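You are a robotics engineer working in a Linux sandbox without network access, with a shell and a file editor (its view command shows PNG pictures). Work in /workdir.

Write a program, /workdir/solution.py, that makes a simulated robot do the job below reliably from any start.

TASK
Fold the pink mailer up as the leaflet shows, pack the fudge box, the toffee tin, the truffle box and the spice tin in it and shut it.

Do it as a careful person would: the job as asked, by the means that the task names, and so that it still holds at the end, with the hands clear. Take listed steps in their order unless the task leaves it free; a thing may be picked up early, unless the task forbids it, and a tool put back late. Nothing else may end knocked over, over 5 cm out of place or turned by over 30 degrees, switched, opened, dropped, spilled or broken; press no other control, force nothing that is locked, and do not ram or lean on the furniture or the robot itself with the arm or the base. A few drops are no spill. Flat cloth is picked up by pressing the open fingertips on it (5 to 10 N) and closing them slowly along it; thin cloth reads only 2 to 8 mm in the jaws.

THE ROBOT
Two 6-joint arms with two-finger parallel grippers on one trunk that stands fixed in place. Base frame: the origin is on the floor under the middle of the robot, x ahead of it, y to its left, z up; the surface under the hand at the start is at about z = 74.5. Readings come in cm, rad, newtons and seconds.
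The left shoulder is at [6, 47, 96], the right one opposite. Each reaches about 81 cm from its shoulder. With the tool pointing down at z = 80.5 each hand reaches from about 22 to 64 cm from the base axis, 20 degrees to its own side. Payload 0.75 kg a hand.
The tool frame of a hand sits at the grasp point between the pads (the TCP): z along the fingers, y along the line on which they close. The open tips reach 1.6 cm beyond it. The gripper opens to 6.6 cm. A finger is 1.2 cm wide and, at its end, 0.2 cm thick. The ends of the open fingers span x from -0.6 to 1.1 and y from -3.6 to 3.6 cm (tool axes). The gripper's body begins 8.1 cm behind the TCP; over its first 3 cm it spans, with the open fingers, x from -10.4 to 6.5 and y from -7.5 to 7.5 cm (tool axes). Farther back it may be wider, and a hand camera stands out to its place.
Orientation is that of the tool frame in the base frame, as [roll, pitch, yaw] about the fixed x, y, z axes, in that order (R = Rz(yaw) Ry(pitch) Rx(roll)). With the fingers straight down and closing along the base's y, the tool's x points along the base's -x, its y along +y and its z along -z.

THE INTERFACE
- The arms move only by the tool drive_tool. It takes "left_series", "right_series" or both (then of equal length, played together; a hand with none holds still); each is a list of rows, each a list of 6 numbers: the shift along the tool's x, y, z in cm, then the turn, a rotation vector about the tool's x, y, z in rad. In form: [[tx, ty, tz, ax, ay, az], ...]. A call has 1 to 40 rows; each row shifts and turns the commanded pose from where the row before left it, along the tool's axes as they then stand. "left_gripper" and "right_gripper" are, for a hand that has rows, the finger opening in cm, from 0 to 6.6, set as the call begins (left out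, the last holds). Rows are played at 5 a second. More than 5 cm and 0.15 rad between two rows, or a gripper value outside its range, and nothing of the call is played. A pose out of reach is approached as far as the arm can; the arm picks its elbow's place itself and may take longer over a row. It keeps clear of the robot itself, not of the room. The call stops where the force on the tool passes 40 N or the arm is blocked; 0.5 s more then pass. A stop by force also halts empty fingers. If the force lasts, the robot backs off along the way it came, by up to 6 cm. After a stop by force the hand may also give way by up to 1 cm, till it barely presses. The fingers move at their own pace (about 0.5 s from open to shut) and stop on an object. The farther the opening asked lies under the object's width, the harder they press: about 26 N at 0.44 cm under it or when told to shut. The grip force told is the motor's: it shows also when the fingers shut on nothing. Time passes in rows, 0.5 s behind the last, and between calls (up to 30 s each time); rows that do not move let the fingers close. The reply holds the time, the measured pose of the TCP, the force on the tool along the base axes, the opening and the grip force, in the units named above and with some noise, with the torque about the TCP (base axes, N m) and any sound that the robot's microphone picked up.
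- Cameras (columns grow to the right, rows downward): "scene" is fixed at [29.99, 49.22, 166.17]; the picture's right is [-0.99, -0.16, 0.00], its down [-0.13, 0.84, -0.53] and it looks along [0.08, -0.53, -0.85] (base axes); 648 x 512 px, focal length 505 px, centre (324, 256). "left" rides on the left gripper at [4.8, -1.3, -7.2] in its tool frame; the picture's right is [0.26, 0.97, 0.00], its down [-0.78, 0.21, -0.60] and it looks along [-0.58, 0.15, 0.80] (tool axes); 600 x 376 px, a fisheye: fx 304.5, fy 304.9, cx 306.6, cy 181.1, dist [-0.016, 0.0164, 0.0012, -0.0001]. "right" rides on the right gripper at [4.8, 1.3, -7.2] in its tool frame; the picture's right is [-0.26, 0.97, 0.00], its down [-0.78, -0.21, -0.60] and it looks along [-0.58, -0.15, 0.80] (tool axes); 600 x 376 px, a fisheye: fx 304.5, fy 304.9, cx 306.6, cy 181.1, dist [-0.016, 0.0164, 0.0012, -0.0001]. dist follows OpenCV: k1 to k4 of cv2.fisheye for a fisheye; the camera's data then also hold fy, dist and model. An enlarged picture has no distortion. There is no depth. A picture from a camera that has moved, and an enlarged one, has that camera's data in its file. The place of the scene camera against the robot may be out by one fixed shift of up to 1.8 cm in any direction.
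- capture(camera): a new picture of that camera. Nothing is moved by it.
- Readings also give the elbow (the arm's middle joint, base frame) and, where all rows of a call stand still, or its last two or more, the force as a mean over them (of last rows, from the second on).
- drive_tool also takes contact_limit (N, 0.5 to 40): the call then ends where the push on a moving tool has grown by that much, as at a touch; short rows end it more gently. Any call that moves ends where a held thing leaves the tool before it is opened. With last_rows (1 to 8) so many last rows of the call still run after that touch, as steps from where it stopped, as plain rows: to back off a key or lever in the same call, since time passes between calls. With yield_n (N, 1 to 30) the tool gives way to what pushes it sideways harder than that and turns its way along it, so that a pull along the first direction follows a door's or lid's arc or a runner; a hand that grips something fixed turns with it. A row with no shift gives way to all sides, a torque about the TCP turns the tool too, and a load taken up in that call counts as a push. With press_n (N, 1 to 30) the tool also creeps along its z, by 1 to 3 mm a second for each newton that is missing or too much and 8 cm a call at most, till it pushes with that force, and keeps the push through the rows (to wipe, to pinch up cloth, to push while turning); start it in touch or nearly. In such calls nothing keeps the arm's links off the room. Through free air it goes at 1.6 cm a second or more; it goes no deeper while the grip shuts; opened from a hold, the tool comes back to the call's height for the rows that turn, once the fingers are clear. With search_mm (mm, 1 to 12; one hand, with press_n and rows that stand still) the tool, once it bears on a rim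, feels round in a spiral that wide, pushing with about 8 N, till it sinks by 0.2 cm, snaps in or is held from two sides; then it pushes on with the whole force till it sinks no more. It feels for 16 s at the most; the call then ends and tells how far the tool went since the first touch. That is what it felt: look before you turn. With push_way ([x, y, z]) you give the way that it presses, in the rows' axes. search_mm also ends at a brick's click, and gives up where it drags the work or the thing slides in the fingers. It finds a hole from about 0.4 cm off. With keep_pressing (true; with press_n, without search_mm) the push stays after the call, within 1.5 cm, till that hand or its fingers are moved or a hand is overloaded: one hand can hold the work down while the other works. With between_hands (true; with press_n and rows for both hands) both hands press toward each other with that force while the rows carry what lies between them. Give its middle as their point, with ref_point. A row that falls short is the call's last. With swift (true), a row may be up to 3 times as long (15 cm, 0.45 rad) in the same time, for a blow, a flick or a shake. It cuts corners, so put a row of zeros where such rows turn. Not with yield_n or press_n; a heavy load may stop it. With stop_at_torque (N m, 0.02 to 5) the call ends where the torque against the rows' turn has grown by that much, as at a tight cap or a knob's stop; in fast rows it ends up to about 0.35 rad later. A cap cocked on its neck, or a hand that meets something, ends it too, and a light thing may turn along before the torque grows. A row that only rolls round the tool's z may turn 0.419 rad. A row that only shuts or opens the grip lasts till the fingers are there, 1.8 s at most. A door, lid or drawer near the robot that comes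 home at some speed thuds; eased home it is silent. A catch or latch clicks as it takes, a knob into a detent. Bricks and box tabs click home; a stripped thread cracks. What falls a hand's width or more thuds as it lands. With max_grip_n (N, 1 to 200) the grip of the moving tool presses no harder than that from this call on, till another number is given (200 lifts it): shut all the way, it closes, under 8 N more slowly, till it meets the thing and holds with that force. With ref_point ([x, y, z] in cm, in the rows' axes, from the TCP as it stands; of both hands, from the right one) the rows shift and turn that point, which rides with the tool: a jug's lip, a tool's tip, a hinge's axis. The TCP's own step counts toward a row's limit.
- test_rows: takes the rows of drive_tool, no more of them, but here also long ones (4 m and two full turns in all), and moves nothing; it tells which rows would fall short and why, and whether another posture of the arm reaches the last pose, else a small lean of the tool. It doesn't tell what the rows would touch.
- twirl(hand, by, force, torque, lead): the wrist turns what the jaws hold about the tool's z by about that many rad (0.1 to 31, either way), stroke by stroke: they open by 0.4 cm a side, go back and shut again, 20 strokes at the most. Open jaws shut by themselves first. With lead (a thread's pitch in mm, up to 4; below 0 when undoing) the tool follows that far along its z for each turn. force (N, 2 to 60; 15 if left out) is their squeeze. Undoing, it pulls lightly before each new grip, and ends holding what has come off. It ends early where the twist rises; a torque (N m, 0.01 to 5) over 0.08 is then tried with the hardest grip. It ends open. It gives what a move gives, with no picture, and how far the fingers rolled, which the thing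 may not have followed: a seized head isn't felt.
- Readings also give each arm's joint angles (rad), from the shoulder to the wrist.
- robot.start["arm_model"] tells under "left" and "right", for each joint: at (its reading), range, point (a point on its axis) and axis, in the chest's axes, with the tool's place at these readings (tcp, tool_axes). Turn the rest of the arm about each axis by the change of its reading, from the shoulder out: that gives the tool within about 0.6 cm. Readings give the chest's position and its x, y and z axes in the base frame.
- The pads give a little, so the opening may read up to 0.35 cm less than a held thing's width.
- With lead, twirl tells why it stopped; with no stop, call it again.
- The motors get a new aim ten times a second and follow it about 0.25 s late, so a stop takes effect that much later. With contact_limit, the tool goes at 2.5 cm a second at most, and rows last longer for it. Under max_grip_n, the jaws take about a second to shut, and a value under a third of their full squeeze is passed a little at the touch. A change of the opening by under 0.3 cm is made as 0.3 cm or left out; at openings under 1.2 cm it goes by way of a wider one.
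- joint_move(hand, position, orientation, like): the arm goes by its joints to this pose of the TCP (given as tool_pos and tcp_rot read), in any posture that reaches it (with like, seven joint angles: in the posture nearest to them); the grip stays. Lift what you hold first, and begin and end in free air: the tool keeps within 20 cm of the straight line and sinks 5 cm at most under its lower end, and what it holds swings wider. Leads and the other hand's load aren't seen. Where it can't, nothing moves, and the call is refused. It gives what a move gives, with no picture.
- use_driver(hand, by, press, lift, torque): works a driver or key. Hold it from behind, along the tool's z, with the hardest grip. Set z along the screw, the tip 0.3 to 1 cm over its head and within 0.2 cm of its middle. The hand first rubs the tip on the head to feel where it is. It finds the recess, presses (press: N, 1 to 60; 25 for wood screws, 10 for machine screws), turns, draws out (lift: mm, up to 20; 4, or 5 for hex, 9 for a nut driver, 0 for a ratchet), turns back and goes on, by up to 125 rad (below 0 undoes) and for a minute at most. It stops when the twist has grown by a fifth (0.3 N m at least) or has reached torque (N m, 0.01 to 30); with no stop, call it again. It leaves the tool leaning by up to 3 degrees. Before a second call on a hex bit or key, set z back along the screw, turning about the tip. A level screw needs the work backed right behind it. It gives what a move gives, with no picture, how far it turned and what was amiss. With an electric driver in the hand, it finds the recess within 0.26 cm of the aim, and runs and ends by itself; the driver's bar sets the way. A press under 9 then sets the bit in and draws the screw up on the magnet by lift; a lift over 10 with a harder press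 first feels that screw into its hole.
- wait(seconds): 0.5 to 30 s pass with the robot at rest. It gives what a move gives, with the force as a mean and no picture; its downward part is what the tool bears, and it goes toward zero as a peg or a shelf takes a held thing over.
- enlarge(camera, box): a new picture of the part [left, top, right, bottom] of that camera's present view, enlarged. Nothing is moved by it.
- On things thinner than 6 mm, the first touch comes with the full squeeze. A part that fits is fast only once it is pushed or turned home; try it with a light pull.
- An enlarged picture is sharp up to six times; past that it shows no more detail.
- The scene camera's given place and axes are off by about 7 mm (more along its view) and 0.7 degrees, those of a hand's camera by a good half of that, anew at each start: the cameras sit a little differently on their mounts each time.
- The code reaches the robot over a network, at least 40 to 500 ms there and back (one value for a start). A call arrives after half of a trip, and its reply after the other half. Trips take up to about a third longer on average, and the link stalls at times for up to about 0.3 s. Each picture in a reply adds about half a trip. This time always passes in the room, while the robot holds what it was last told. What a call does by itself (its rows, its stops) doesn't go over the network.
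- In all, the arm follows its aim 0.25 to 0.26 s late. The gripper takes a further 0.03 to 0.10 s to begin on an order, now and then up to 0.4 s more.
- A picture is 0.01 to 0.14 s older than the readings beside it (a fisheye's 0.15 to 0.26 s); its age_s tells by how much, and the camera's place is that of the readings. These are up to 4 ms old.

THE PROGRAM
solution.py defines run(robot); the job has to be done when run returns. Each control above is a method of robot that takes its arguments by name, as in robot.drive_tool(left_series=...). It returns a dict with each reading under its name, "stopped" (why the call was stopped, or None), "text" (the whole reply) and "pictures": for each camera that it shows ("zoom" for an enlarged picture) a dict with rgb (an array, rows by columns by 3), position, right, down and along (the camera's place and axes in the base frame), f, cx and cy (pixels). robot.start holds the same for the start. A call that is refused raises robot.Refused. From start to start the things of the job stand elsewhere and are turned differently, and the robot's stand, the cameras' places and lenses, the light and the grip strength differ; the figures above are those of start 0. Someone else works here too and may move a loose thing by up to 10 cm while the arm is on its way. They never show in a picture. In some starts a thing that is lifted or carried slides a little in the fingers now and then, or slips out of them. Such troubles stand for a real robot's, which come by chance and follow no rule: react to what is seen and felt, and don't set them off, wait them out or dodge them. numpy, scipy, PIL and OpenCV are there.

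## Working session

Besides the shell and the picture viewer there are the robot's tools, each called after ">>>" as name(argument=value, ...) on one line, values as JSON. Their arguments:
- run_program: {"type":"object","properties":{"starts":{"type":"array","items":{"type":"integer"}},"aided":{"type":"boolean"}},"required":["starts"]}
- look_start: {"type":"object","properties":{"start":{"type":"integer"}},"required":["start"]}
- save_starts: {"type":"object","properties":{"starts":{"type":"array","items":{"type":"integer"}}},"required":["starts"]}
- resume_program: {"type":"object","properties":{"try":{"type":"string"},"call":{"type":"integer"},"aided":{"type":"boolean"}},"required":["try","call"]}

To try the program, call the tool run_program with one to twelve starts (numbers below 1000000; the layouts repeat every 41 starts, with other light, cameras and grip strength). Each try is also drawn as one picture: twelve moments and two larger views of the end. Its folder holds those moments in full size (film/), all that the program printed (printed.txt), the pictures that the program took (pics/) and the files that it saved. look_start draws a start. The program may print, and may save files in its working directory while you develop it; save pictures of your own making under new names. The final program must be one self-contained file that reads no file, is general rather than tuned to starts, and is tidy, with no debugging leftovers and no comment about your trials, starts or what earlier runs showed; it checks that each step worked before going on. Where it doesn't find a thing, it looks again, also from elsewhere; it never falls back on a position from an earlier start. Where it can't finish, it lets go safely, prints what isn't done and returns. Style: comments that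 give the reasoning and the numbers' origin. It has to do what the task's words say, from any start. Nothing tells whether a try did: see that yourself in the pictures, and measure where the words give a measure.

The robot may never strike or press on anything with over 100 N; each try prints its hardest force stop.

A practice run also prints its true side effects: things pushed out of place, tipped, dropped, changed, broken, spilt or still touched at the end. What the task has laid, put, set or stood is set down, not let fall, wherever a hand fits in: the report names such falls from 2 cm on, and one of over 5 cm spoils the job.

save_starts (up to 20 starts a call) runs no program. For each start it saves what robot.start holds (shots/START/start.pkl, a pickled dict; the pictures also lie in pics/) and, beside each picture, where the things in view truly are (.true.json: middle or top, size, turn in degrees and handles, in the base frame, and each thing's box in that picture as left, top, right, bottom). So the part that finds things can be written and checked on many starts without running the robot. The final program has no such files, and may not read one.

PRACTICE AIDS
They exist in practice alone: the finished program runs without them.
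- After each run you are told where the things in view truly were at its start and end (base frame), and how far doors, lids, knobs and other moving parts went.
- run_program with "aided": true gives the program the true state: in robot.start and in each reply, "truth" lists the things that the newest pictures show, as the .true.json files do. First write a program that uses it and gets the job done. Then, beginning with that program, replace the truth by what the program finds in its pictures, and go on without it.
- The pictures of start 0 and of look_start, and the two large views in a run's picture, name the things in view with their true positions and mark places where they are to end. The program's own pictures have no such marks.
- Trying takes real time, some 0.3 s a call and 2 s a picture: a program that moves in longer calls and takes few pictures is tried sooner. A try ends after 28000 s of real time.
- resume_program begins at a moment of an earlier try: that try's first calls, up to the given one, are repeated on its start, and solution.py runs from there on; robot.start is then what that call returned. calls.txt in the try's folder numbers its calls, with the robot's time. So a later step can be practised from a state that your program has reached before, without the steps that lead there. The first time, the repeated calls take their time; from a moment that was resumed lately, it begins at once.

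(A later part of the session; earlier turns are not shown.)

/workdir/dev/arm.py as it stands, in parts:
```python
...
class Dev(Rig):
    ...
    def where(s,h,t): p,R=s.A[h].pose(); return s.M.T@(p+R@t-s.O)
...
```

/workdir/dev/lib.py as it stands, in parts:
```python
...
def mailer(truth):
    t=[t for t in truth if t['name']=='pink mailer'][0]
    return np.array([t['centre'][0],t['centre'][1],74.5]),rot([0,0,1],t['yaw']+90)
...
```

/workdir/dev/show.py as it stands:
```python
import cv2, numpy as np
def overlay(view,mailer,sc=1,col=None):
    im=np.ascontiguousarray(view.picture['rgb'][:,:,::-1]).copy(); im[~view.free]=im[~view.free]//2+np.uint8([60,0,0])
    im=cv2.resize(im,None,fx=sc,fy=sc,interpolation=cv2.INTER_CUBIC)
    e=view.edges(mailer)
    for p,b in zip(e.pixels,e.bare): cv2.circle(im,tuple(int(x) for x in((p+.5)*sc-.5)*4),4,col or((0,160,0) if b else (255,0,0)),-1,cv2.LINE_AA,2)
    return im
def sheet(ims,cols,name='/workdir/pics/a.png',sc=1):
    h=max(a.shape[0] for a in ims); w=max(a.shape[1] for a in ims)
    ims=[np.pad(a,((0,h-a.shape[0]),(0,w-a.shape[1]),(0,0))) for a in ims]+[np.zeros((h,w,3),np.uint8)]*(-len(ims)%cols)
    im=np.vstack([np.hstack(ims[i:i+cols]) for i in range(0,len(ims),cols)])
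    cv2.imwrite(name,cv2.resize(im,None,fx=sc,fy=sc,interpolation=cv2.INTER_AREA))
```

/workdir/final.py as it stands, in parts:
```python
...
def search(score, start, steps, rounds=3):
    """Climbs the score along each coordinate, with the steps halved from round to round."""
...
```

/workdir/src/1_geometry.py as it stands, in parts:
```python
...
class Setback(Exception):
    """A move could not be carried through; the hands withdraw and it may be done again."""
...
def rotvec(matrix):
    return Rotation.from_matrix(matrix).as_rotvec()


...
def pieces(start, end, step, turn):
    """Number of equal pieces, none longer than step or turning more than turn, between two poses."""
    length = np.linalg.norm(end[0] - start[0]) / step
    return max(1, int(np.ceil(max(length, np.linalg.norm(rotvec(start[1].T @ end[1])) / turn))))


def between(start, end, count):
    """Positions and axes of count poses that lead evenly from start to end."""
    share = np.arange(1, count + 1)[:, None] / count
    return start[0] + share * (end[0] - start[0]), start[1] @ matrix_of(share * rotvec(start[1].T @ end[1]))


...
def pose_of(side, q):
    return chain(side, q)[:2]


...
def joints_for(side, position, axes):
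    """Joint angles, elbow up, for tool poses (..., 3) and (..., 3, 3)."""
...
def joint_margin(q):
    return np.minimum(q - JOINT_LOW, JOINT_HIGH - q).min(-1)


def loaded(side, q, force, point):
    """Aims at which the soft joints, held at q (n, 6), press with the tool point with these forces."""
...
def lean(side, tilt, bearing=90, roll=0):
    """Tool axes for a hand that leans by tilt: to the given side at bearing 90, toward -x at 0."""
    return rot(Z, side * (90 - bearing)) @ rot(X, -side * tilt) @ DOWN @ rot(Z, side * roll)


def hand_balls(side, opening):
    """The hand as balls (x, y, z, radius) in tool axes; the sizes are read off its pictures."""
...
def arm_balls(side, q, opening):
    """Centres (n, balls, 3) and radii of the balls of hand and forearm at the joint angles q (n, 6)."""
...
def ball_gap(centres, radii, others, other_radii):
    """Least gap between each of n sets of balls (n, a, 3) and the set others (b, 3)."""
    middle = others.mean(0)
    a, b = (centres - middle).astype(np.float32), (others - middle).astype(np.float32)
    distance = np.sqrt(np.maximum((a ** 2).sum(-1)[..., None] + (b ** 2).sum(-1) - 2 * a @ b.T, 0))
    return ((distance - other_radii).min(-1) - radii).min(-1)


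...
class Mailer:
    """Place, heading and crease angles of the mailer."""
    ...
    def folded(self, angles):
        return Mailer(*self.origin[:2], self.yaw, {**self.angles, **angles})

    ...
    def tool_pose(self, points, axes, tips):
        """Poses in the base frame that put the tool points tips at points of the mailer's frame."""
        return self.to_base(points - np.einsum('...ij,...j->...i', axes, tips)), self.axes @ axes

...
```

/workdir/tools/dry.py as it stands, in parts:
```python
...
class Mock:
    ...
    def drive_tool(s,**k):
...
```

```bash
cd /workdir; cat > tools/lay.py <<'EOF'
import json,glob,numpy as np
np.set_printoptions(precision=1,suppress=True,linewidth=200)
for k in range(20):
    T={}
    for f in glob.glob(f'shots/{k}/pics/*.true.json'):
        d=json.load(open(f)); d=d if isinstance(d,list) else d.get('things',d)
        for t in d: T[t['name']]=t
    if k==0: print([(n,t.get('size'),t['centre']) for n,t in T.items() if 'mailer ' not in n])
    m=T['pink mailer']; o=f"{k} M {m['centre'][:2]} {m['yaw']+90:.0f} "
    for n in('fudge box','toffee tin','truffle box','spice tin'):
        t=T.get(n); o+=f"| {t['centre'][0]:.0f},{t['centre'][1]:.0f},{t['yaw']:.0f} " if t else '| ? '
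    for n,t in T.items():
        if 'mailer' not in n and n.split()[-1] not in('box','tin'): o+=f" {n[:7]} {t['centre']} {t.get('yaw')}"
    print(o)
EOF
tools/py tools/lay.py; tools/py -c "
import cv2,numpy as np
from show import *
sheet([cv2.imread(f'shots/{k}/pics/000_scene.png') for k in (1,2,5,7,9,12,14,16,18)],3,sc=.75)"
```

```text
[('pink mailer', [18.6, 11.3, 0.3], [33.8, -8.0, 74.6]), ('fudge box', [6.2, 4.0, 2.0], [55.5, 30.8, 76.3]), ('toffee tin', [4.6, 4.6, 2.0], [46.9, 33.2, 76.3]), ('truffle box', [6.6, 3.6, 2.1], [57.4, -50.8, 76.3]), ('spice tin', [4.6, 4.6, 2.0], [49.7, -46.2, 76.3])]
0 M [33.8, -8.0] -1 | 56,31,78 | 47,33,67 | 57,-51,63 | 50,-46,52 
1 M [23.6, -9.5] -18 | 41,28,76 | 32,31,65 | 43,-39,98 | 34,-39,87 
2 M [28.4, -8.3] 2 | 55,22,98 | 46,22,87 | 48,-41,151 | 43,-49,140  second  [45.3, -45.1, 74.9] 147.0
3 M [35.2, 2.4] -15 | 58,47,155 | 54,39,144 | 48,-37,-50 | 55,-32,-61 
4 M [30.1, -4.8] 10 | 42,30,-81 | 50,30,-92 | 49,-49,33 | 45,-41,22 
5 M [33.4, -2.4] -3 | 42,40,143 | 36,34,132 | 34,-46,6 | 34,-37,-5 
6 M [34.4, -4.7] -8 | 45,30,-71 | 54,32,-82 | 54,-45,40 | 49,-38,29 
7 M [27.9, -13.7] 5 | 50,16,-15 | 53,25,-26 | 35,-45,-108 | 43,-48,-119 
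8 M [30.1, -9.0] -1 | 48,28,21 | 45,37,10 | 53,-41,113 | 44,-44,102 
9 M [34.6, -11.1] -12 | 41,34,146 | 36,27,135 | 51,-48,105 | 42,-50,94 
10 M [26.9, -6.7] 1 | 43,27,45 | 37,33,34 | 25,-38,-165 | 27,-47,-176  first s [39.8, 30.0, 74.9] 41.0
11 M [29.0, -7.1] 8 | 38,32,112 | 30,29,101 | 55,-33,134 | 48,-39,123 
12 M [26.0, 0.0] 1 | 28,47,-178 | 28,38,171 | 36,-31,111 | 27,-33,100 
13 M [29.4, 2.1] -9 | 42,39,-92 | 51,38,-103 | 36,-30,100 | 27,-31,89 
14 M [23.6, 0.1] -4 | 33,38,-143 | 38,31,-154 | 33,-41,-139 | 39,-48,-150 
15 M [23.7, -2.7] 3 | 31,34,156 | 27,26,145 | 42,-46,125 | 34,-50,114 
16 M [31.5, 1.5] -1 | 50,43,174 | 48,34,163 | 52,-31,24 | 49,-23,13 
17 M [29.1, 5.5] 0 | 45,36,102 | 36,35,91 | 39,-28,168 | 36,-36,157  second  [37.4, -32.0, 74.9] 164.0
18 M [29.4, -7.3] 14 | 36,30,14 | 35,39,3 | 50,-41,67 | 42,-37,56 
19 M [23.0, 6.0] -4 | 41,45,-100 | 50,42,-111 | 44,-34,29 | 40,-26,18  first s [45.8, 43.5, 74.9] -104.0
```

View /workdir/pics/a.png

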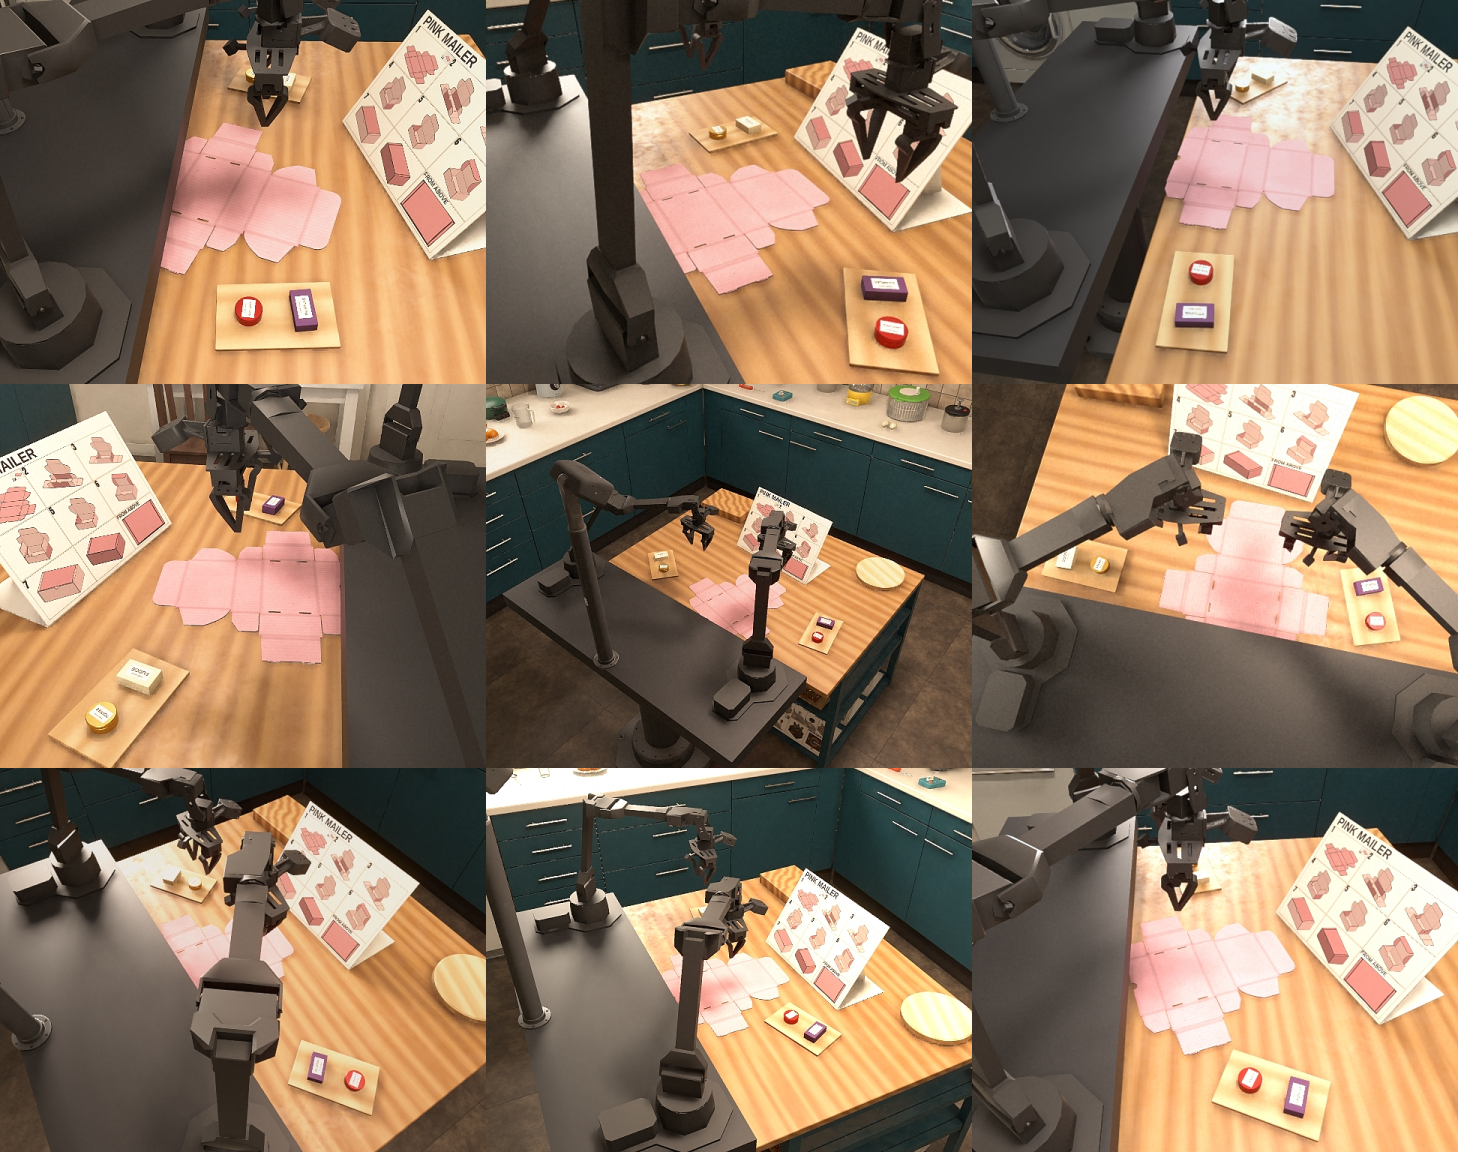

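```bash
cd /workdir; cat > src/4_motion.py <<'EOF'

# ------------------------------------------------------------------------------------ moving

# Friction and weight leave each joint off its aim (rad): by the first row after a move upward
# in its angle, by the second after a move downward. Measured in free air and refined on the way.
JOINT_LAG = np.array([[-3.5, -8, -13, -4.5, -2, -4], [3.5, 30, 4, 4.5, 8, 4]]) * 1e-3


class Arm:
    """An arm's readings, its calibration and its last orders, the joints kept as the motors count them."""

    def __init__(self, name, side, start):
        self.name, self.side, self.errors, self.lag = name, side, np.zeros(12), JOINT_LAG.copy()
        self.grip, self.load_radius = OPEN, 0.0
        self.read(start)
        self.commanded = self.wanted = self.measured
        camera, (position, axes) = start['pictures'][name], pose_of(side, self.measured)
        self.mount = axes.T @ (camera['position'] - position), axes.T @ np.c_[camera['right'], camera['down'], camera['along']]

    def read(self, reply):
        axes = Rotation.from_euler('xyz', reply[self.name + '_tcp_rot']).as_matrix()
        self.measured = joints_for(self.side, np.array(reply[self.name + '_tool_pos']), axes)
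        self.opening = reply[self.name + '_opening']

    @property
    def q(self):
        return self.measured + self.errors[:6]

    @property
    def goal(self):
        return self.wanted + self.errors[:6]

    def pose(self):
        return pose_of(self.side, self.q)

    def balls(self, q, opening):
        centres, radii = arm_balls(self.side, q, opening)
        if self.load_radius:
            return np.concatenate([centres, pose_of(self.side, q)[0][:, None]], 1), np.r_[radii, self.load_radius]
        return centres, radii

    def line(self, poses, step):
        """Joint angles for straight moves from the present goal through these poses."""
        poses = [pose_of(self.side, self.goal), *poses]
        parts = [between(a, b, pieces(a, b, step, 0.11)) for a, b in zip(poses, poses[1:])]
        return joints_for(self.side, *(np.concatenate(part) for part in zip(*parts)))

    def orders(self, path, count, raw):
        """Wanted and commanded joints for count rows: the command runs ahead by the expected lag."""
        wanted = np.r_[path, np.repeat(path[-1:], count - len(path), 0)] - self.errors[:6]
        steps = np.diff(np.r_[[self.wanted], wanted], axis=0)
        if joint_margin(path).min() < -0.1 or np.abs(steps).max() > 2:
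            raise Setback(f'out of the {self.name} arm\'s reach')
        leads = [self.commanded - self.wanted]
        for step in steps:
            leads.append(np.clip(leads[-1] + 12 * step, -self.lag[1], -self.lag[0]))
        return wanted, wanted if raw else wanted + leads[1:]

    def learn_lag(self, path):
        """After a move through free air: the lag of each joint in the direction in which it last went."""
        run = np.zeros(6)
        for step in np.diff(path, axis=0):
            run = np.where(run * step >= 0, run + step, step)
        surprise = np.clip(self.measured - self.commanded - self.lag, -0.01, 0.01)
        self.lag = np.clip(self.lag + 0.5 * surprise * [run > 0.02, run < -0.02], JOINT_LAG - 0.02, JOINT_LAG + 0.02)
        self.lag[1] = self.lag.max(0)
        self.wanted = self.measured


class Stroke:
    """Way points of a hand in the mailer's frame: the point that the tool point tips goes to, the
    tool's axes, the opening on the way there and the force with which it is to push."""

    def __init__(self, points, axes, tips=tip(), grips=0.0, loads=0.0, cost=0.0):
        self.points, self.cost, count = np.array(points, float), cost, len(points)
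        self.axes, self.grips = np.broadcast_to(axes, (count, 3, 3)), np.broadcast_to(grips, count)
        self.tips, self.loads = np.broadcast_to(tips, (count, 3)), np.broadcast_to(loads, (count, 3))

    def __getitem__(self, part):
        return Stroke(self.points[part], self.axes[part], self.tips[part], self.grips[part], self.loads[part], self.cost)

    def pose(self, mailer, i):
        return mailer.tool_pose(self.points[i], self.axes[i], self.tips[i])


Plan = namedtuple('Plan', 'cost arm stroke holder')
HOLDER_LEANS = [(0, 90)] + list(itertools.product((13, 25, 33, 40), range(10, 200, 30)))


def crowding(gap):
    """Cost of passing something with this gap."""
    return np.exp(-np.maximum(gap, -20) / 1.2)


def joint_line(side, corners):
    """Rows along straight lines in joint space, each as long as one row of the drive may be."""
    rows = []
    for start, end in zip(corners, corners[1:]):
        share = np.linspace(0, 1, 41)
        position, axes = pose_of(side, start + share[:, None] * (end - start))
        turns = np.linalg.norm(rotvec(np.swapaxes(axes[:-1], 1, 2) @ axes[1:]), axis=1)
        lengths = np.maximum(np.linalg.norm(np.diff(position, axis=0), axis=1) / 4.2, turns / 0.135)
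        spent = np.r_[0, np.cumsum(np.maximum(lengths, np.abs(end - start).max() / 8))]
        rows.append(start + np.interp(np.linspace(0, spent[-1], int(spent[-1]) + 2)[1:], spent, share)[:, None] * (end - start))
    return np.concatenate(rows)


class Hands:
    """Moves both arms about the mailer and the things round it."""

    def __init__(self, robot):
        self.robot, self.random = robot, np.random.default_rng(0)
        self.left, self.right = self.arms = [Arm(name, side, robot.start) for name, side in (('left', 1), ('right', -1))]
        self.mailer, self.room = Mailer(30, 0, 0), Room()

    def other(self, arm):
        return self.right if arm is self.left else self.left

    def play(self, paths, grips=None, hold=1, raw=False, resumes=3, **options):
        """Drives the arms along their rows of joint angles and waits for hold rows more."""
        count = max(len(path) for path in paths.values()) + hold
        orders = {arm: arm.orders(np.asarray(path), count, raw) for arm, path in paths.items()}
        poses = {arm: list(zip(*pose_of(arm.side, np.r_[[arm.commanded], orders[arm][1]]))) for arm in paths}
        rows, sources = {arm: [] for arm in paths}, []
        for i in range(count):
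            split = max(pieces(*poses[arm][i:i + 2], 4.9, 0.148) for arm in paths)
            sources += [i] * split
            for arm in paths:
                chain_of_poses = [poses[arm][i], *zip(*between(*poses[arm][i:i + 2], split))]
                rows[arm] += [np.r_[a[1].T @ (b[0] - a[0]), rotvec(a[1].T @ b[1])].tolist()
                              for a, b in zip(chain_of_poses, chain_of_poses[1:])]
        for arm, grip in (grips or {}).items():
            arm.grip = options[arm.name + '_gripper'] = float(np.clip(grip, 0, OPEN))
        for first in range(0, len(sources), 40):
            reply = self.robot.drive_tool(**{arm.name + '_series': rows[arm][first:first + 40] for arm in paths}, **options)
            for arm in self.arms:
                arm.read(reply)
            if reply['stopped']:
                for arm in self.arms:       # a stop takes the push off both arms
                    arm.commanded = arm.wanted = arm.measured
                row = re.search(r'row (\d+)', reply['stopped'])
                # Springy card that slides off a finger is reported like a lost load.
                if 'left the tool' not in reply['stopped'] or any(arm.load_radius for arm in paths) or not resumes:
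                    raise Setback(reply['stopped'])
                done = sources[min(first + int(row.group(1)) - 1, len(sources) - 1) if row else first]
                rest = {arm: path[min(done, len(path) - 1):] for arm, path in paths.items()}
                return self.play(rest, None, hold, raw, resumes - 1, **options)
        for arm, (wanted, commanded) in orders.items():
            arm.wanted, arm.commanded = arm.measured if raw else wanted[-1], commanded[-1]

    def set_grip(self, arms, opening, hold=2, **options):
        self.play({arm: arm.goal[None] for arm in arms}, dict.fromkeys(arms, opening), hold, **options)

    def push(self, arms, force, hold=1):
        """The fingertips press with this force from where they are."""
        self.play({arm: loaded(arm.side, arm.q[None], force, tip()) for arm in arms}, hold=hold)

    def let_go(self, arms, opening, back=7.0):
        """Takes the push off, opens the fingers and draws them back along themselves."""
        self.play({arm: arm.q[None] for arm in arms}, dict.fromkeys(arms, opening))
        self.withdraw(arms, back=back)

    def withdraw(self, arms, back=0.0, up=0.0):
        paths = {}
        for arm in arms:
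            position, axes = arm.pose()
            path = arm.line([(position, axes), (position - back * axes[:, 2] + up * Z, axes)], 1.7)
            paths[arm] = path[:1 + int(np.cumprod(joint_margin(path[1:]) > -0.08).sum())]
        self.play(paths, hold=0)

    def anchor(self, arm):
        """Rows are steps from the robot's own aim, which shifts where it could not follow: sets it anew."""
        position, axes = pose_of(arm.side, arm.commanded)
        arm.read(self.robot.joint_move(hand=arm.name, position=position.tolist(), like=np.insert(arm.commanded, 2, 0).tolist(),
                                       orientation=Rotation.from_matrix(axes).as_euler('xyz').tolist()))
        arm.wanted = arm.measured

    # Travel through free air.

    def fixed_gap(self, arm, q, centres, sink=0.0):
        """Distance of the balls' centres from the room and from the slab, which the robot shuns by
        another centimetre, going by its own readings."""
        as_read = centres + (pose_of(arm.side, q - arm.errors[:6])[0] - pose_of(arm.side, q)[0])[..., None, :]
        slab = np.hypot(np.maximum(as_read[..., 0] - SLAB_FACE - 1, 0), np.maximum(as_read[..., 2] - SLAB_TOP - 0.1 - sink, 0))
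        return np.minimum(slab, self.room.gap(centres))

    def gaps(self, arm, q, opening, other_q):
        """Room left round the arm at each row, with the other arm at other_q."""
        centres, radii = arm.balls(q, opening)
        gap = np.minimum(np.minimum(self.mailer.gap(centres), centres[..., 2] - TABLE), self.fixed_gap(arm, q, centres))
        others, other_radii = self.other(arm).balls(other_q[None], OPEN)
        return np.minimum((gap - radii).min(1), ball_gap(centres, radii, others[0], other_radii) - 1)

    def route(self, arm, goal, opening, other_q):
        """Rows to the goal that keep 2.5 cm of room, or near their ends as much as there is; or None."""
        ends = np.array([arm.q, goal])
        end_gaps, (positions, axes) = self.gaps(arm, ends, opening, other_q) - 0.3, pose_of(arm.side, ends)

        def is_clear(rows):
            rows = np.r_[rows, (rows + np.r_[ends[:1], rows[:-1]]) / 2]
            away = np.linalg.norm(pose_of(arm.side, rows)[0][:, None] - positions, axis=2)
            return (self.gaps(arm, rows, opening, other_q) >= np.minimum(2.5, (end_gaps + 0.15 * away).min(1))).all()

        detours = [joint_line(arm.side, ends)]
        if is_clear(detours[0]):
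            return detours[0]
        for i in range(240):        # by way of points drawn back from the ends, ever farther afield
            back, up = self.random.uniform(0, (8, 8 + i / 12), (2, 2)).T[..., None]
            aside = self.random.normal(size=(2, 3)) * (i / 50, i / 50, 0)
            stops = joints_for(arm.side, positions - back * axes[..., 2] + up * Z + aside, axes)
            stops = (stops[:1], stops[1:], stops)[i % 3]
            if joint_margin(stops).min() > 0:
                detours.append(joint_line(arm.side, [ends[0], *stops, goal]))
        return next((rows for rows in sorted(detours[1:], key=len) if is_clear(rows)), None)

    def stay_apart(self, paths):
        count = max(len(path) for path in paths.values())
        left, right = (arm.balls(paths[arm][np.minimum(np.arange(count), len(paths[arm]) - 1)], OPEN) for arm in self.arms)
        gaps = [ball_gap(left[0][i:i + 1], left[1], right[0][i], right[1])[0] for i in range(count)]
        return min(gaps) > min(4, gaps[0] - 0.3, gaps[-1] - 0.3)

    def travel(self, poses, grips=None, may_park=True):
        """Takes the hands to these poses, together where their ways do not meet."""
        goals, grips = {arm: joints_for(arm.side, *pose) for arm, pose in poses.items()}, grips or {}
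        if min(joint_margin(goal) for goal in goals.values()) < -0.05:
            raise Setback('a pose is out of reach')
        for order in itertools.permutations(goals):
            places, paths = {arm: arm.q for arm in self.arms}, {}
            for arm in order:
                others, other_radii = self.other(arm).balls(places[self.other(arm)][None], 0)
                if ball_gap(*arm.balls(goals[arm][None], 0), others[0], other_radii)[0] > (-1 if arm is order[-1] else 2):
                    paths[arm] = self.route(arm, goals[arm], max(arm.grip, grips.get(arm, 0)), places[self.other(arm)])
                if paths.get(arm) is None:
                    break
                places[arm] = goals[arm]
            else:
                for part in [paths] if len(paths) == 2 and self.stay_apart(paths) else [{arm: paths[arm]} for arm in order]:
                    starts = {arm: arm.q for arm in part}
                    self.play(part, {arm: grips[arm] for arm in part if arm in grips})
                    for arm in part:
                        arm.learn_lag(np.r_[[starts[arm]], part[arm]])
                return
        if len(goals) < 2 or not may_park:
            raise Setback('no free way')
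        self.travel({arm: self.parking(arm) for arm in goals}, may_park=False)
        self.travel(poses, grips, may_park=False)

    @staticmethod
    def parking(arm):
        return np.array([32, 31 * arm.side, 100.0]), DOWN

    # Strokes on the card.

    def rate(self, arm, strokes, shapes, bare, sink):
        """Cost of each stroke by the room that it leaves, with the balls that it sweeps.

        shapes gives the creases' angles at each way point; the hand may touch the card within bare of
        its tool point; it may come sink nearer to the slab's top, as a pressing hand stands higher than told.
        """
        points, axes, tips = (np.array([getattr(stroke, part) for stroke in strokes]) for part in ('points', 'axes', 'tips'))
        q = joints_for(arm.side, *self.mailer.tool_pose(points, axes, tips))
        margin = np.where(np.abs(np.diff(q, axis=1)).max((1, 2), initial=0) < 1.5, joint_margin(q).min(1), -1)
        card, fixed, swept = [], [], []
        for i, grip in enumerate(strokes[0].grips):
            centres, radii = arm_balls(arm.side, q[:, i], grip)
            own = np.r_[hand_balls(arm.side, grip)[:, :3], np.full((6, 3), 99)]
            touching = 9.0 * (np.linalg.norm(own - tips[:, i, None], axis=2) < bare)
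            for shape in shapes if len(points[0]) == 1 else shapes[i:i + 1]:
                card.append(self.mailer.folded(shape).gap(centres) + touching - radii)
            table = centres[..., 2] - TABLE + 9.0 * (np.abs(own[:, 2]) < 6)
            fixed.append(np.minimum(table, self.fixed_gap(arm, q[:, i], centres, sink)) - radii)
            swept.append(centres)
        room = np.c_[np.min(card, (0, 2)) + 0.8, np.min(fixed, (0, 2)) + 0.3, 12 * margin]
        cost = crowding(room).sum(1) + 20 * (margin < 0) + [stroke.cost for stroke in strokes]
        return cost, np.concatenate(swept, 1), np.tile(radii, len(swept))

    def plan(self, arm, strokes, shapes, spots=(), bare=4.0, sink=0.0, beside=None):
        """The stroke that leaves most room, and how the other hand is to hold the card down at one of
        the spots (u, v) meanwhile; without spots, beside is that arm's posture if it is near."""
        costs, swept, radii = self.rate(arm, strokes, shapes, bare, sink)
        other, holders = self.other(arm), [None]
        if len(spots):
            holders = [Stroke([(*spot, CARD)], lean(other.side, tilt, bearing, roll), cost=0.06 * rank + 0.002 * tilt)
                       for rank, spot in enumerate(spots) for tilt, bearing in HOLDER_LEANS for roll in (0, -45, 45, -90, 90)]
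            holder_costs, holder_balls, holder_radii = self.rate(other, holders, shapes, 2.2, 2.0)
        else:
            holder_balls, holder_radii = arm_balls(other.side, (joints_for(other.side, *self.parking(other)) if beside is None else beside)[None], 0)
            holder_costs = np.zeros(1)
        kept, plans = np.argsort(holder_costs)[:200], []
        for i in np.argsort(costs)[:8]:
            totals = costs[i] + holder_costs[kept] + crowding(ball_gap(holder_balls[kept], holder_radii, swept[i], radii) - 0.7)
            plans.append(Plan(totals.min(), arm, strokes[i], holders[kept[totals.argmin()]]))
        return min(plans, key=lambda plan: plan.cost)

    def approach(self, strokes, park=False):
        """Travels to the strokes' first way points; with park, a hand that has none gets out of the way."""
        poses = {arm: stroke.pose(self.mailer, 0) for arm, stroke in strokes.items()}
        parked = {arm: self.parking(arm) for arm in self.arms if park}
        self.travel({**parked, **poses}, {arm: stroke.grips[0] for arm, stroke in strokes.items()})

    def follow(self, strokes, step=1.2, hold=1, **options):
        """Goes on from the strokes' first way points to their last, in one call for each opening."""
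        paths, count = {arm: [] for arm in strokes}, len(next(iter(strokes.values())).points)
        for i in range(1, count):
            ends = {arm: (stroke.pose(self.mailer, i - 1), stroke.pose(self.mailer, i)) for arm, stroke in strokes.items()}
            rows = max(pieces(*pair, step, 0.11) for pair in ends.values())
            for arm, stroke in strokes.items():
                loads = np.linspace(stroke.loads[i - 1], stroke.loads[i], rows + 1)[1:] @ self.mailer.axes.T
                paths[arm] += list(loaded(arm.side, joints_for(arm.side, *between(*ends[arm], rows)), loads, stroke.tips[i]))
            if i == count - 1 or any(stroke.grips[i + 1] != stroke.grips[i] for stroke in strokes.values()):
                self.play({arm: np.array(path) for arm, path in paths.items()},
                          {arm: stroke.grips[i] for arm, stroke in strokes.items()}, hold, **options)
                paths = {arm: [] for arm in strokes}

    @staticmethod
    def descent(spot, force):
        """The stroke that sets the shut fingertips on a spot from above and presses."""
        return Stroke(spot.points + np.outer((2.5, 0, 0, 0), Z), spot.axes, loads=np.outer((0, 0, 0.5, 1), -force * Z))

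    def begin(self, plan, force=20):
        """Brings the working hand to its start and has the other press the card to the table.

        20 N hold against the few newtons that a crease takes and stay clear of the force stop.
        """
        if plan.cost > 20:
            raise Setback('no room for the move')
        if plan.holder is None:
            return self.approach({plan.arm: plan.stroke}, park=True)
        holder, descent = self.other(plan.arm), self.descent(plan.holder, force)
        self.approach({holder: descent, plan.arm: plan.stroke})
        self.follow({holder: descent}, 0.8)
        self.push([holder], -force * Z, hold=0)
EOF
cut -c1-200 runs/079*/printed.txt | grep -v plan | tail -8; cut -c1-200 runs/084*/printed.txt | tail -14;  cut -c1-200 runs/089*/printed.txt | tail -14; cut -c1-220 runs/094*/printed.txt | head -40
```

```text
14 [85] 467.0 [  0.61 -14.2    4.28] [  8.   4. -11.] [[34.7, -1.6, 74.7] yaw -7 tilt 0] FW=89.7? BW=88.0? LID=10.2? TF=-0.4? LOW=89.6 LWT=93.9 LIW=86.5 LBE=89.5 LFE=89.5? LWG=18.9? RWT=-0.2 RIW=0.2 R
  lift (array([  0.  , -21.35,   0.  ]), 10, -1, 13, 10)
in 6.18 [-16 -16  10   3   9  -3] [ -0.21 -21.65   0.01] [ -5. -14.  12.] FW=89.7 BW=88.0? LID=10.2? TF=-0.4? LOW=89.6 LWT=94.0 LIW=86.5 LBE=89.5 LFE=89.5? LWG=18.9 RWT=-0.2 RIW=0.2 RBE=88.1? RFE=82.4
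up 4.78 [ -4  22   6  10   0 -11] [ -0.37 -18.84   5.31] [-0. -1. -8.] FW=89.7 BW=88.0? LID=10.2? TF=-0.4? LOW=89.6 LWT=94.0 LIW=86.5 LBE=89.5 LFE=89.5? LWG=18.9? ROW=0.7 RIW=-1.1 RBE=88.1? RFE=82.4 R
off 6.58 [ -1  24 -12  16   2 -11] [  0.04 -21.13   6.59] [ 9.  8. -6.] FW=89.7 BW=88.0? LID=10.2? TF=-0.4? LOW=89.6 LWT=94.0 LIW=86.5 LBE=89.5 LFE=89.5? LWG=18.9 ROW=0.7 RIW=-1.1 RBE=88.1? RFE=82.4? 
5 488.5 [  0.   -15.13   6.96] [-0. -3. -8.] [[34.6, -1.6, 74.7] yaw -7 tilt 0] FW=89.7 BW=88.0? LID=10.2? TF=-0.4? LOW=89.6 LWT=94.0 LIW=86.5 LBE=89.5 LFE=89.5? LWG=18.9? ROW=0.7 RIW=-1.1 RBE=88.0 RF
7 490.7 [  0.31 -11.13   8.59] [-8. -7.  3.] [[34.6, -1.6, 74.7] yaw -7 tilt 0] FW=89.7 BW=88.0? LID=10.2? TF=-0.4? LOW=89.6 LWT=94.0 LIW=86.5 LBE=89.5 LFE=89.5? LWG=18.9 ROW=0.7 RIW=-1.1? RBE=88.0 RF
9 493.8 [ -0.1  -18.88   9.04] [ 9.  6. -6.] [[34.6, -1.6, 74.7] yaw -7 tilt 0] FW=89.7 BW=88.1 LID=10.2? TF=-0.4? LOW=89.6 LWT=94.0 LIW=86.5 LBE=89.5 LFE=89.5? LWG=18.9 ROW=0.7? RIW=-1.1 RBE=88.0? RF
5 [  0  20  14  20  -3 -13] [ -0.52 -15.27   6.75] [-0. -2. -7.] FW=89.7 BW=88.0? LID=10.2? TF=-0.4? LOW=90.4 LWT=93.9 LIW=86.6 LBE=90.0 LFE=90.0 LWG=18.9? ROW=19.8 RWT=42.1 RIW=16.0 RBE=88.1? RFE=82.
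7 [-9 -7  6 11 15 -6] [ -0.22 -10.2    8.5 ] [-8. -9.  4.] FW=89.7? BW=88.0? LID=10.2? TF=-0.4? LOW=90.4 LWT=93.9 LIW=86.6 LBE=90.0 LFE=90.0 LWG=18.9? ROW=62.3 RWT=36.2 RIW=11.7 RBE=88.0 RFE=82.4? RWG
9 [ -6 -10   8  11  16 -16] [-0.32 -8.01  8.42] [-8. -8.  6.] FW=89.7? BW=88.0? LID=10.2? TF=-0.4? LOW=90.4 LWT=93.9 LIW=86.6 LBE=90.0 LFE=90.0 LWG=18.9? ROW=79.2 RWT=34.6 RIW=10.6 RBE=88.4 RFE=82.4? 
10 [ -3 -13   7  18   6 -13] [-0.41 -6.6   7.65] [-10.  -7.   6.] FW=89.7? BW=88.0? LID=10.2? TF=-0.4? LOW=90.4 LWT=93.9 LIW=86.6 LBE=90.0? LFE=90.0 LWG=18.9? ROW=90.4 RWT=39.0 RIW=11.2 RBE=90.0 RFE=9
11 [ -7  13   9  25  11 -27] [-0.23 -6.04  6.28] [-2. -5. -2.] FW=89.7? BW=88.0? LID=10.2? TF=-0.4? LOW=90.4 LWT=93.9 LIW=86.6 LBE=90.0 LFE=90.0 LWG=18.9? ROW=90.4 RWT=71.5 RIW=13.9 RBE=90.0 RFE=90.0 
12 [ -3 -14   2   7  -5  -2] [-0.01 -5.43  4.94] [ -8. -11.   5.] FW=89.7? BW=88.0? LID=10.2? TF=-0.4? LOW=90.4 LWT=93.9 LIW=86.6 LBE=90.0 LFE=90.0 LWG=18.9? ROW=90.4 RWT=98.9 RIW=13.3 RBE=90.0 RFE=90
13 [-14 -32   0   9  -2  16] [ 0.61 -5.35  4.55] [-10. -18.  13.] FW=89.7? BW=88.0? LID=10.2? TF=-0.4? LOW=90.4 LWT=93.9 LIW=86.5 LBE=90.0 LFE=90.0 LWG=18.9? ROW=90.3 RWT=99.3 RIW=19.8 RBE=89.8 RFE=89
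14 [-12 -43  -1  11  -4  21] [ 0.7  -6.43  4.42] [-10. -16.  15.] FW=89.7? BW=88.0? LID=10.2? TF=-0.4? LOW=90.4 LWT=93.9 LIW=86.5 LBE=89.9 LFE=89.9 LWG=18.9? ROW=90.2 RWT=99.3 RIW=39.4 RBE=89.7 RFE=89
15 [ -3 -18 -21   4   6  -8] [ 0.64 -7.25  4.32] [ 9. 11. 14.] FW=89.7? BW=88.0? LID=10.2? TF=-0.4? LOW=90.4 LWT=93.9 LIW=86.5 LBE=89.9 LFE=89.9 LWG=18.9? ROW=90.2 RWT=99.1 RIW=59.1 RBE=89.8 RFE=89.8 
15 [ -3 -20 -17   3   1  -9] [ 0.64 -7.26  4.32] [10.  9. 14.] FW=89.7? BW=88.0? LID=10.2? TF=-0.4? LOW=90.4 LWT=93.9 LIW=86.5 LBE=90.0 LFE=90.0 LWG=18.9? ROW=90.1 RWT=99.1 RIW=59.3 RBE=89.6 RFE=89.6 
1.45
15 [  2 -18 -19  18   6 -10] [ 0.63 -7.28  4.32] [ 7. 11. 14.] FW=89.7? BW=88.0? LID=10.2? TF=-0.4? LOW=90.4 LWT=93.9 LIW=86.5 LBE=90.0 LFE=90.0 LWG=18.9? ROW=89.9 RWT=99.0 RIW=59.8 RBE=89.5 RFE=89.5 
15 [ 3 21  1  1 10  2] [ 0.77 -7.22  4.27] [-2. -3. -3.] FW=89.7? BW=88.0? LID=10.2? TF=-0.4? LOW=90.4 LWT=93.9 LIW=86.5 LBE=90.0 LFE=90.0 LWG=18.9? ROW=86.7 RWT=86.3 RIW=44.1 RBE=89.2 RFE=89.2 RWG=-1
off 509.6 [[35.3, -0.8, 74.6] yaw -4 tilt 0] FW=89.3 BW=88.0? LID=10.2? TF=-0.4? LOW=90.3 LWT=93.9 LIW=86.5 LBE=89.8 LFE=89.8 LWG=18.9 ROW=86.7? RWT=57.9 RIW=32.2 RBE=89.2? RFE=89.2? RWG=-0.6
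9 [ -4 -19   7  -3   2   9] [ 1.7  -7.84  8.78] [ -5. -11.   6.] ROW=75 RWT=58 RIW=32 RBE=88 RFE=88
11 [ -7 -15   6   7  -3  -4] [ 1.66 -5.95  6.21] [-7. -9.  5.] ROW=89 RWT=69 RIW=35 RBE=89 RFE=90
13 [ -5 -13   5   3  -8  -2] [ 1.88 -5.47  3.54] [ -6. -12.   4.] ROW=88 RWT=91 RIW=48 RBE=89 RFE=89
14 [ -3 -16   4   2  -6  -3] [ 1.92 -6.22  3.11] [ -4. -11.   5.] ROW=89 RWT=98 RIW=53 RBE=89 RFE=89
15 [  0 -13  -1  13   8 -10] [ 1.86 -6.16  1.24] [-6. -9.  6.] ROW=89 RWT=98 RIW=62 RBE=89 RFE=89
   NOTE 535.9 ['heard: click, click', 'stopped in row 3 (right hand): the held thing left the tool; the commanded pose is now the measured one']
16 [  2  20 -10   4  -5  -6] [ 1.64 -8.28  1.08] [ 6. 12. -8.] ROW=90 RWT=80 RIW=100 RBE=90 RFE=90
16 [ 4 18 -7  3 -1 -6] [ 1.6  -8.36  1.16] [ 5.  9. -2.] ROW=90 RWT=80 RIW=100 RBE=90 RFE=90
0.84
16 [  1  12  -5  10   9 -11] [ 1.71 -8.59  1.1 ] [ 2.  4. -4.] ROW=90 RWT=80 RIW=99 RBE=90 RFE=90
off 542.8 [[40.2, -1.1, 74.7] yaw -7 tilt 0] ROW=90 RWT=80 RIW=99 RBE=90 RFE=90
10 [  2 -36 -16 -13  -1  -2] [-0.66 -8.96  6.56] [ 2.  9. 16.] ROW=90 RWT=80 RIW=99 RBE=90 RFE=90
20 [  4 -61 -30 -33   2   7] [-0.65 -8.96  6.54] [ 3. 10. 27.] ROW=90 RWT=80 RIW=99 RBE=90 RFE=90
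off 550.9 [[40.4, -1.1, 74.7] yaw -7 tilt 0] ROW=90 RWT=80 RIW=99 RBE=90 RFE=90
state 579.8 0.02
fudge box 143.0 143.0 0.37740601196646506
  grip 3.92 7.2
down [ 2 -9 -3 -2 10  6] [0.08 5.41 1.77] [-9. 16.  6.] LID=9
off [ 6 39  0  0  0  1] [-2.    4.09  8.87] [-1.  2. -7.] LID=10
[('fudge box', array([-0.09,  4.72,  1.3 ]), -9.0, 0), ('toffee tin', array([-8.39, 33.91,  1.8 ]), 132.0, 0), ('truffle box', array([ -1.27, -45.28,   1.8 ]), 6.0, 0), ('spice tin', array([ -2.61, -36.37,   1.8 ]), -5.0
[[40.0, -1.3, 74.6] yaw -6 tilt 0]
toffee tin 132.0 100 0.33164693413442503
  grip 4.47 7.0
down [ -1 -11   8   3   1   0] [3.09 0.12 1.32] [-6.  9.  4.] LID=10
off [  1  28   1  11  -7 -10] [-0.21  0.41  8.57] [  8. -16.  -6.] LID=10
[('fudge box', array([0.04, 5.33, 1.3 ]), -12.0, 0), ('toffee tin', array([ 2.98, -0.59,  1.3 ]), 25.0, 0), ('truffle box', array([ -0.91, -44.94,   1.8 ]), 6.0, 0), ('spice tin', array([ -2.25, -36.03,   1.8 ]), -5.0, 0
[[40.0, -1.3, 74.6] yaw -6 tilt 0]
truffle box 6.0 186.0 0.38331140824037374
  grip 3.54 7.2
down [  1  -1 -13   3  10 -10] [ 0.28 -5.34  1.6 ] [-2. -3.  4.] LID=10
off [ 0 33  5 -2 -5  4] [-1.67 -3.99  9.08] [-1. -4. -8.] LID=10
[('fudge box', array([0.05, 5.23, 1.3 ]), -11.0, 0), ('toffee tin', array([ 2.99, -0.69,  1.3 ]), 25.0, 0), ('truffle box', array([ 0.08, -5.52,  1.3 ]), 175.0, 0), ('spice tin', array([ -2.25, -36.03,   1.8 ]), -5.0, 0)
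[[40.0, -1.4, 74.6] yaw -6 tilt 0]
spice tin -5.0 280 0.2906795922472528
  grip 4.47 6.6
down [  2 -10  -6   1   3  -6] [-1.87 -0.17  1.24] [2. 5. 4.] LID=10?
off [ -4  32  15  -4 -11   2] [-2.45 -0.71  9.14] [-0. -3. -7.] LID=10
[('fudge box', array([0.04, 5.33, 1.3 ]), -11.0, 0), ('toffee tin', array([ 2.98, -0.59,  1.3 ]), 25.0, 0), ('truffle box', array([ 0.08, -5.52,  1.3 ]), 177.0, 0), ('spice tin', array([-1.96, -0.51,  1.3 ]), 73.0, 0)]
[[40.0, -1.4, 74.6] yaw -6 tilt 0]
end 688.0 [[40.0, -1.4, 74.6] yaw -6 tilt 0] LID=10?
pinch [0.2, 0.2] [-8.  8.  2.] 698.2 [  4.52 -10.41  13.89] [-2. -2.  5.] [[40.0, -1.4, 74.7] yaw -5 tilt 0] LID=10 TF=-0 LWG=16 RWG=-0
folded [0.35, 0.32] [ 12. -10.   2.] 702.2 [ 2.6  -8.17 13.66] [-2. -0.  7.] [[39.9, -1.9, 74.7] yaw -4 tilt 0] LID=9 TF=-0 LWG=90 RWG=97
68 [0.41, 0.26] [-4.  8. 15.] 706.5 [-2.22 -8.14  7.47] [-2. -8.  4.] [[40.3, -2.0, 74.8] yaw -2 tilt 1] LID=9? TF=-0? LWG=88 RWG=92
37 [0.46, 0.29] [-1. -0.  0.] 709.1 [-0.73 -8.26 10.76] [-2.  1. -6.] [[37.9, -1.8, 77.6] yaw -3 tilt 29] LID=9? TF=-0? LWG=88 RWG=89
open [2.46, 2.49] [ 2. -4. -6.] 710.9 [-0.42 -8.11 11.46] [-1. -1. -7.] [[38.2, -1.5, 74.6] yaw -2 tilt 0] LID=30 TF=-0 LWG=82 RWG=82
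off [2.46, 2.49] [  6. -11.  -4.] 713.3 [-7.09 -7.41 19.05] [ 1. -1. -8.] [[38.2, -1.5, 74.6] yaw -2 tilt 0] LID=30 TF=-0 LWG=82 RWG=82
  plan 46 [2.19 7.89 5.69]
(40, 90, -90)
held [ -3 -12  -6  -6   1   0] [-3.27 10.29  3.62] [1. 0. 5.] LID=30 TF=-0 LWG=82 RWG=82?
pinch 0.23 [10.  6. -0.] 731.9 [[38.2, -1.9, 74.7] yaw -1 tilt 0] LID=27 TF=4 LWG=76 RWG=76
(60, 52) 0.23 [10.  5. 11.] 736.1 [[35.3, -0.9, 74.9] yaw 15 tilt 2] LID=28 TF=76 LWG=68 RWG=70
   NOTE 739.0 ['stopped in row 8 (right hand): the arm was blocked; the commanded pose is now the measured one']
(100, 52) 0.81 [-1.  0.  4.] 739.0 [[35.1, -1.0, 74.8] yaw 17 tilt 2] LID=28 TF=98 LWG=62 RWG=64
   NOTE 740.9 ['stopped in row 5 (right hand): the arm was blocked; the commanded pose is now the measured one']
```

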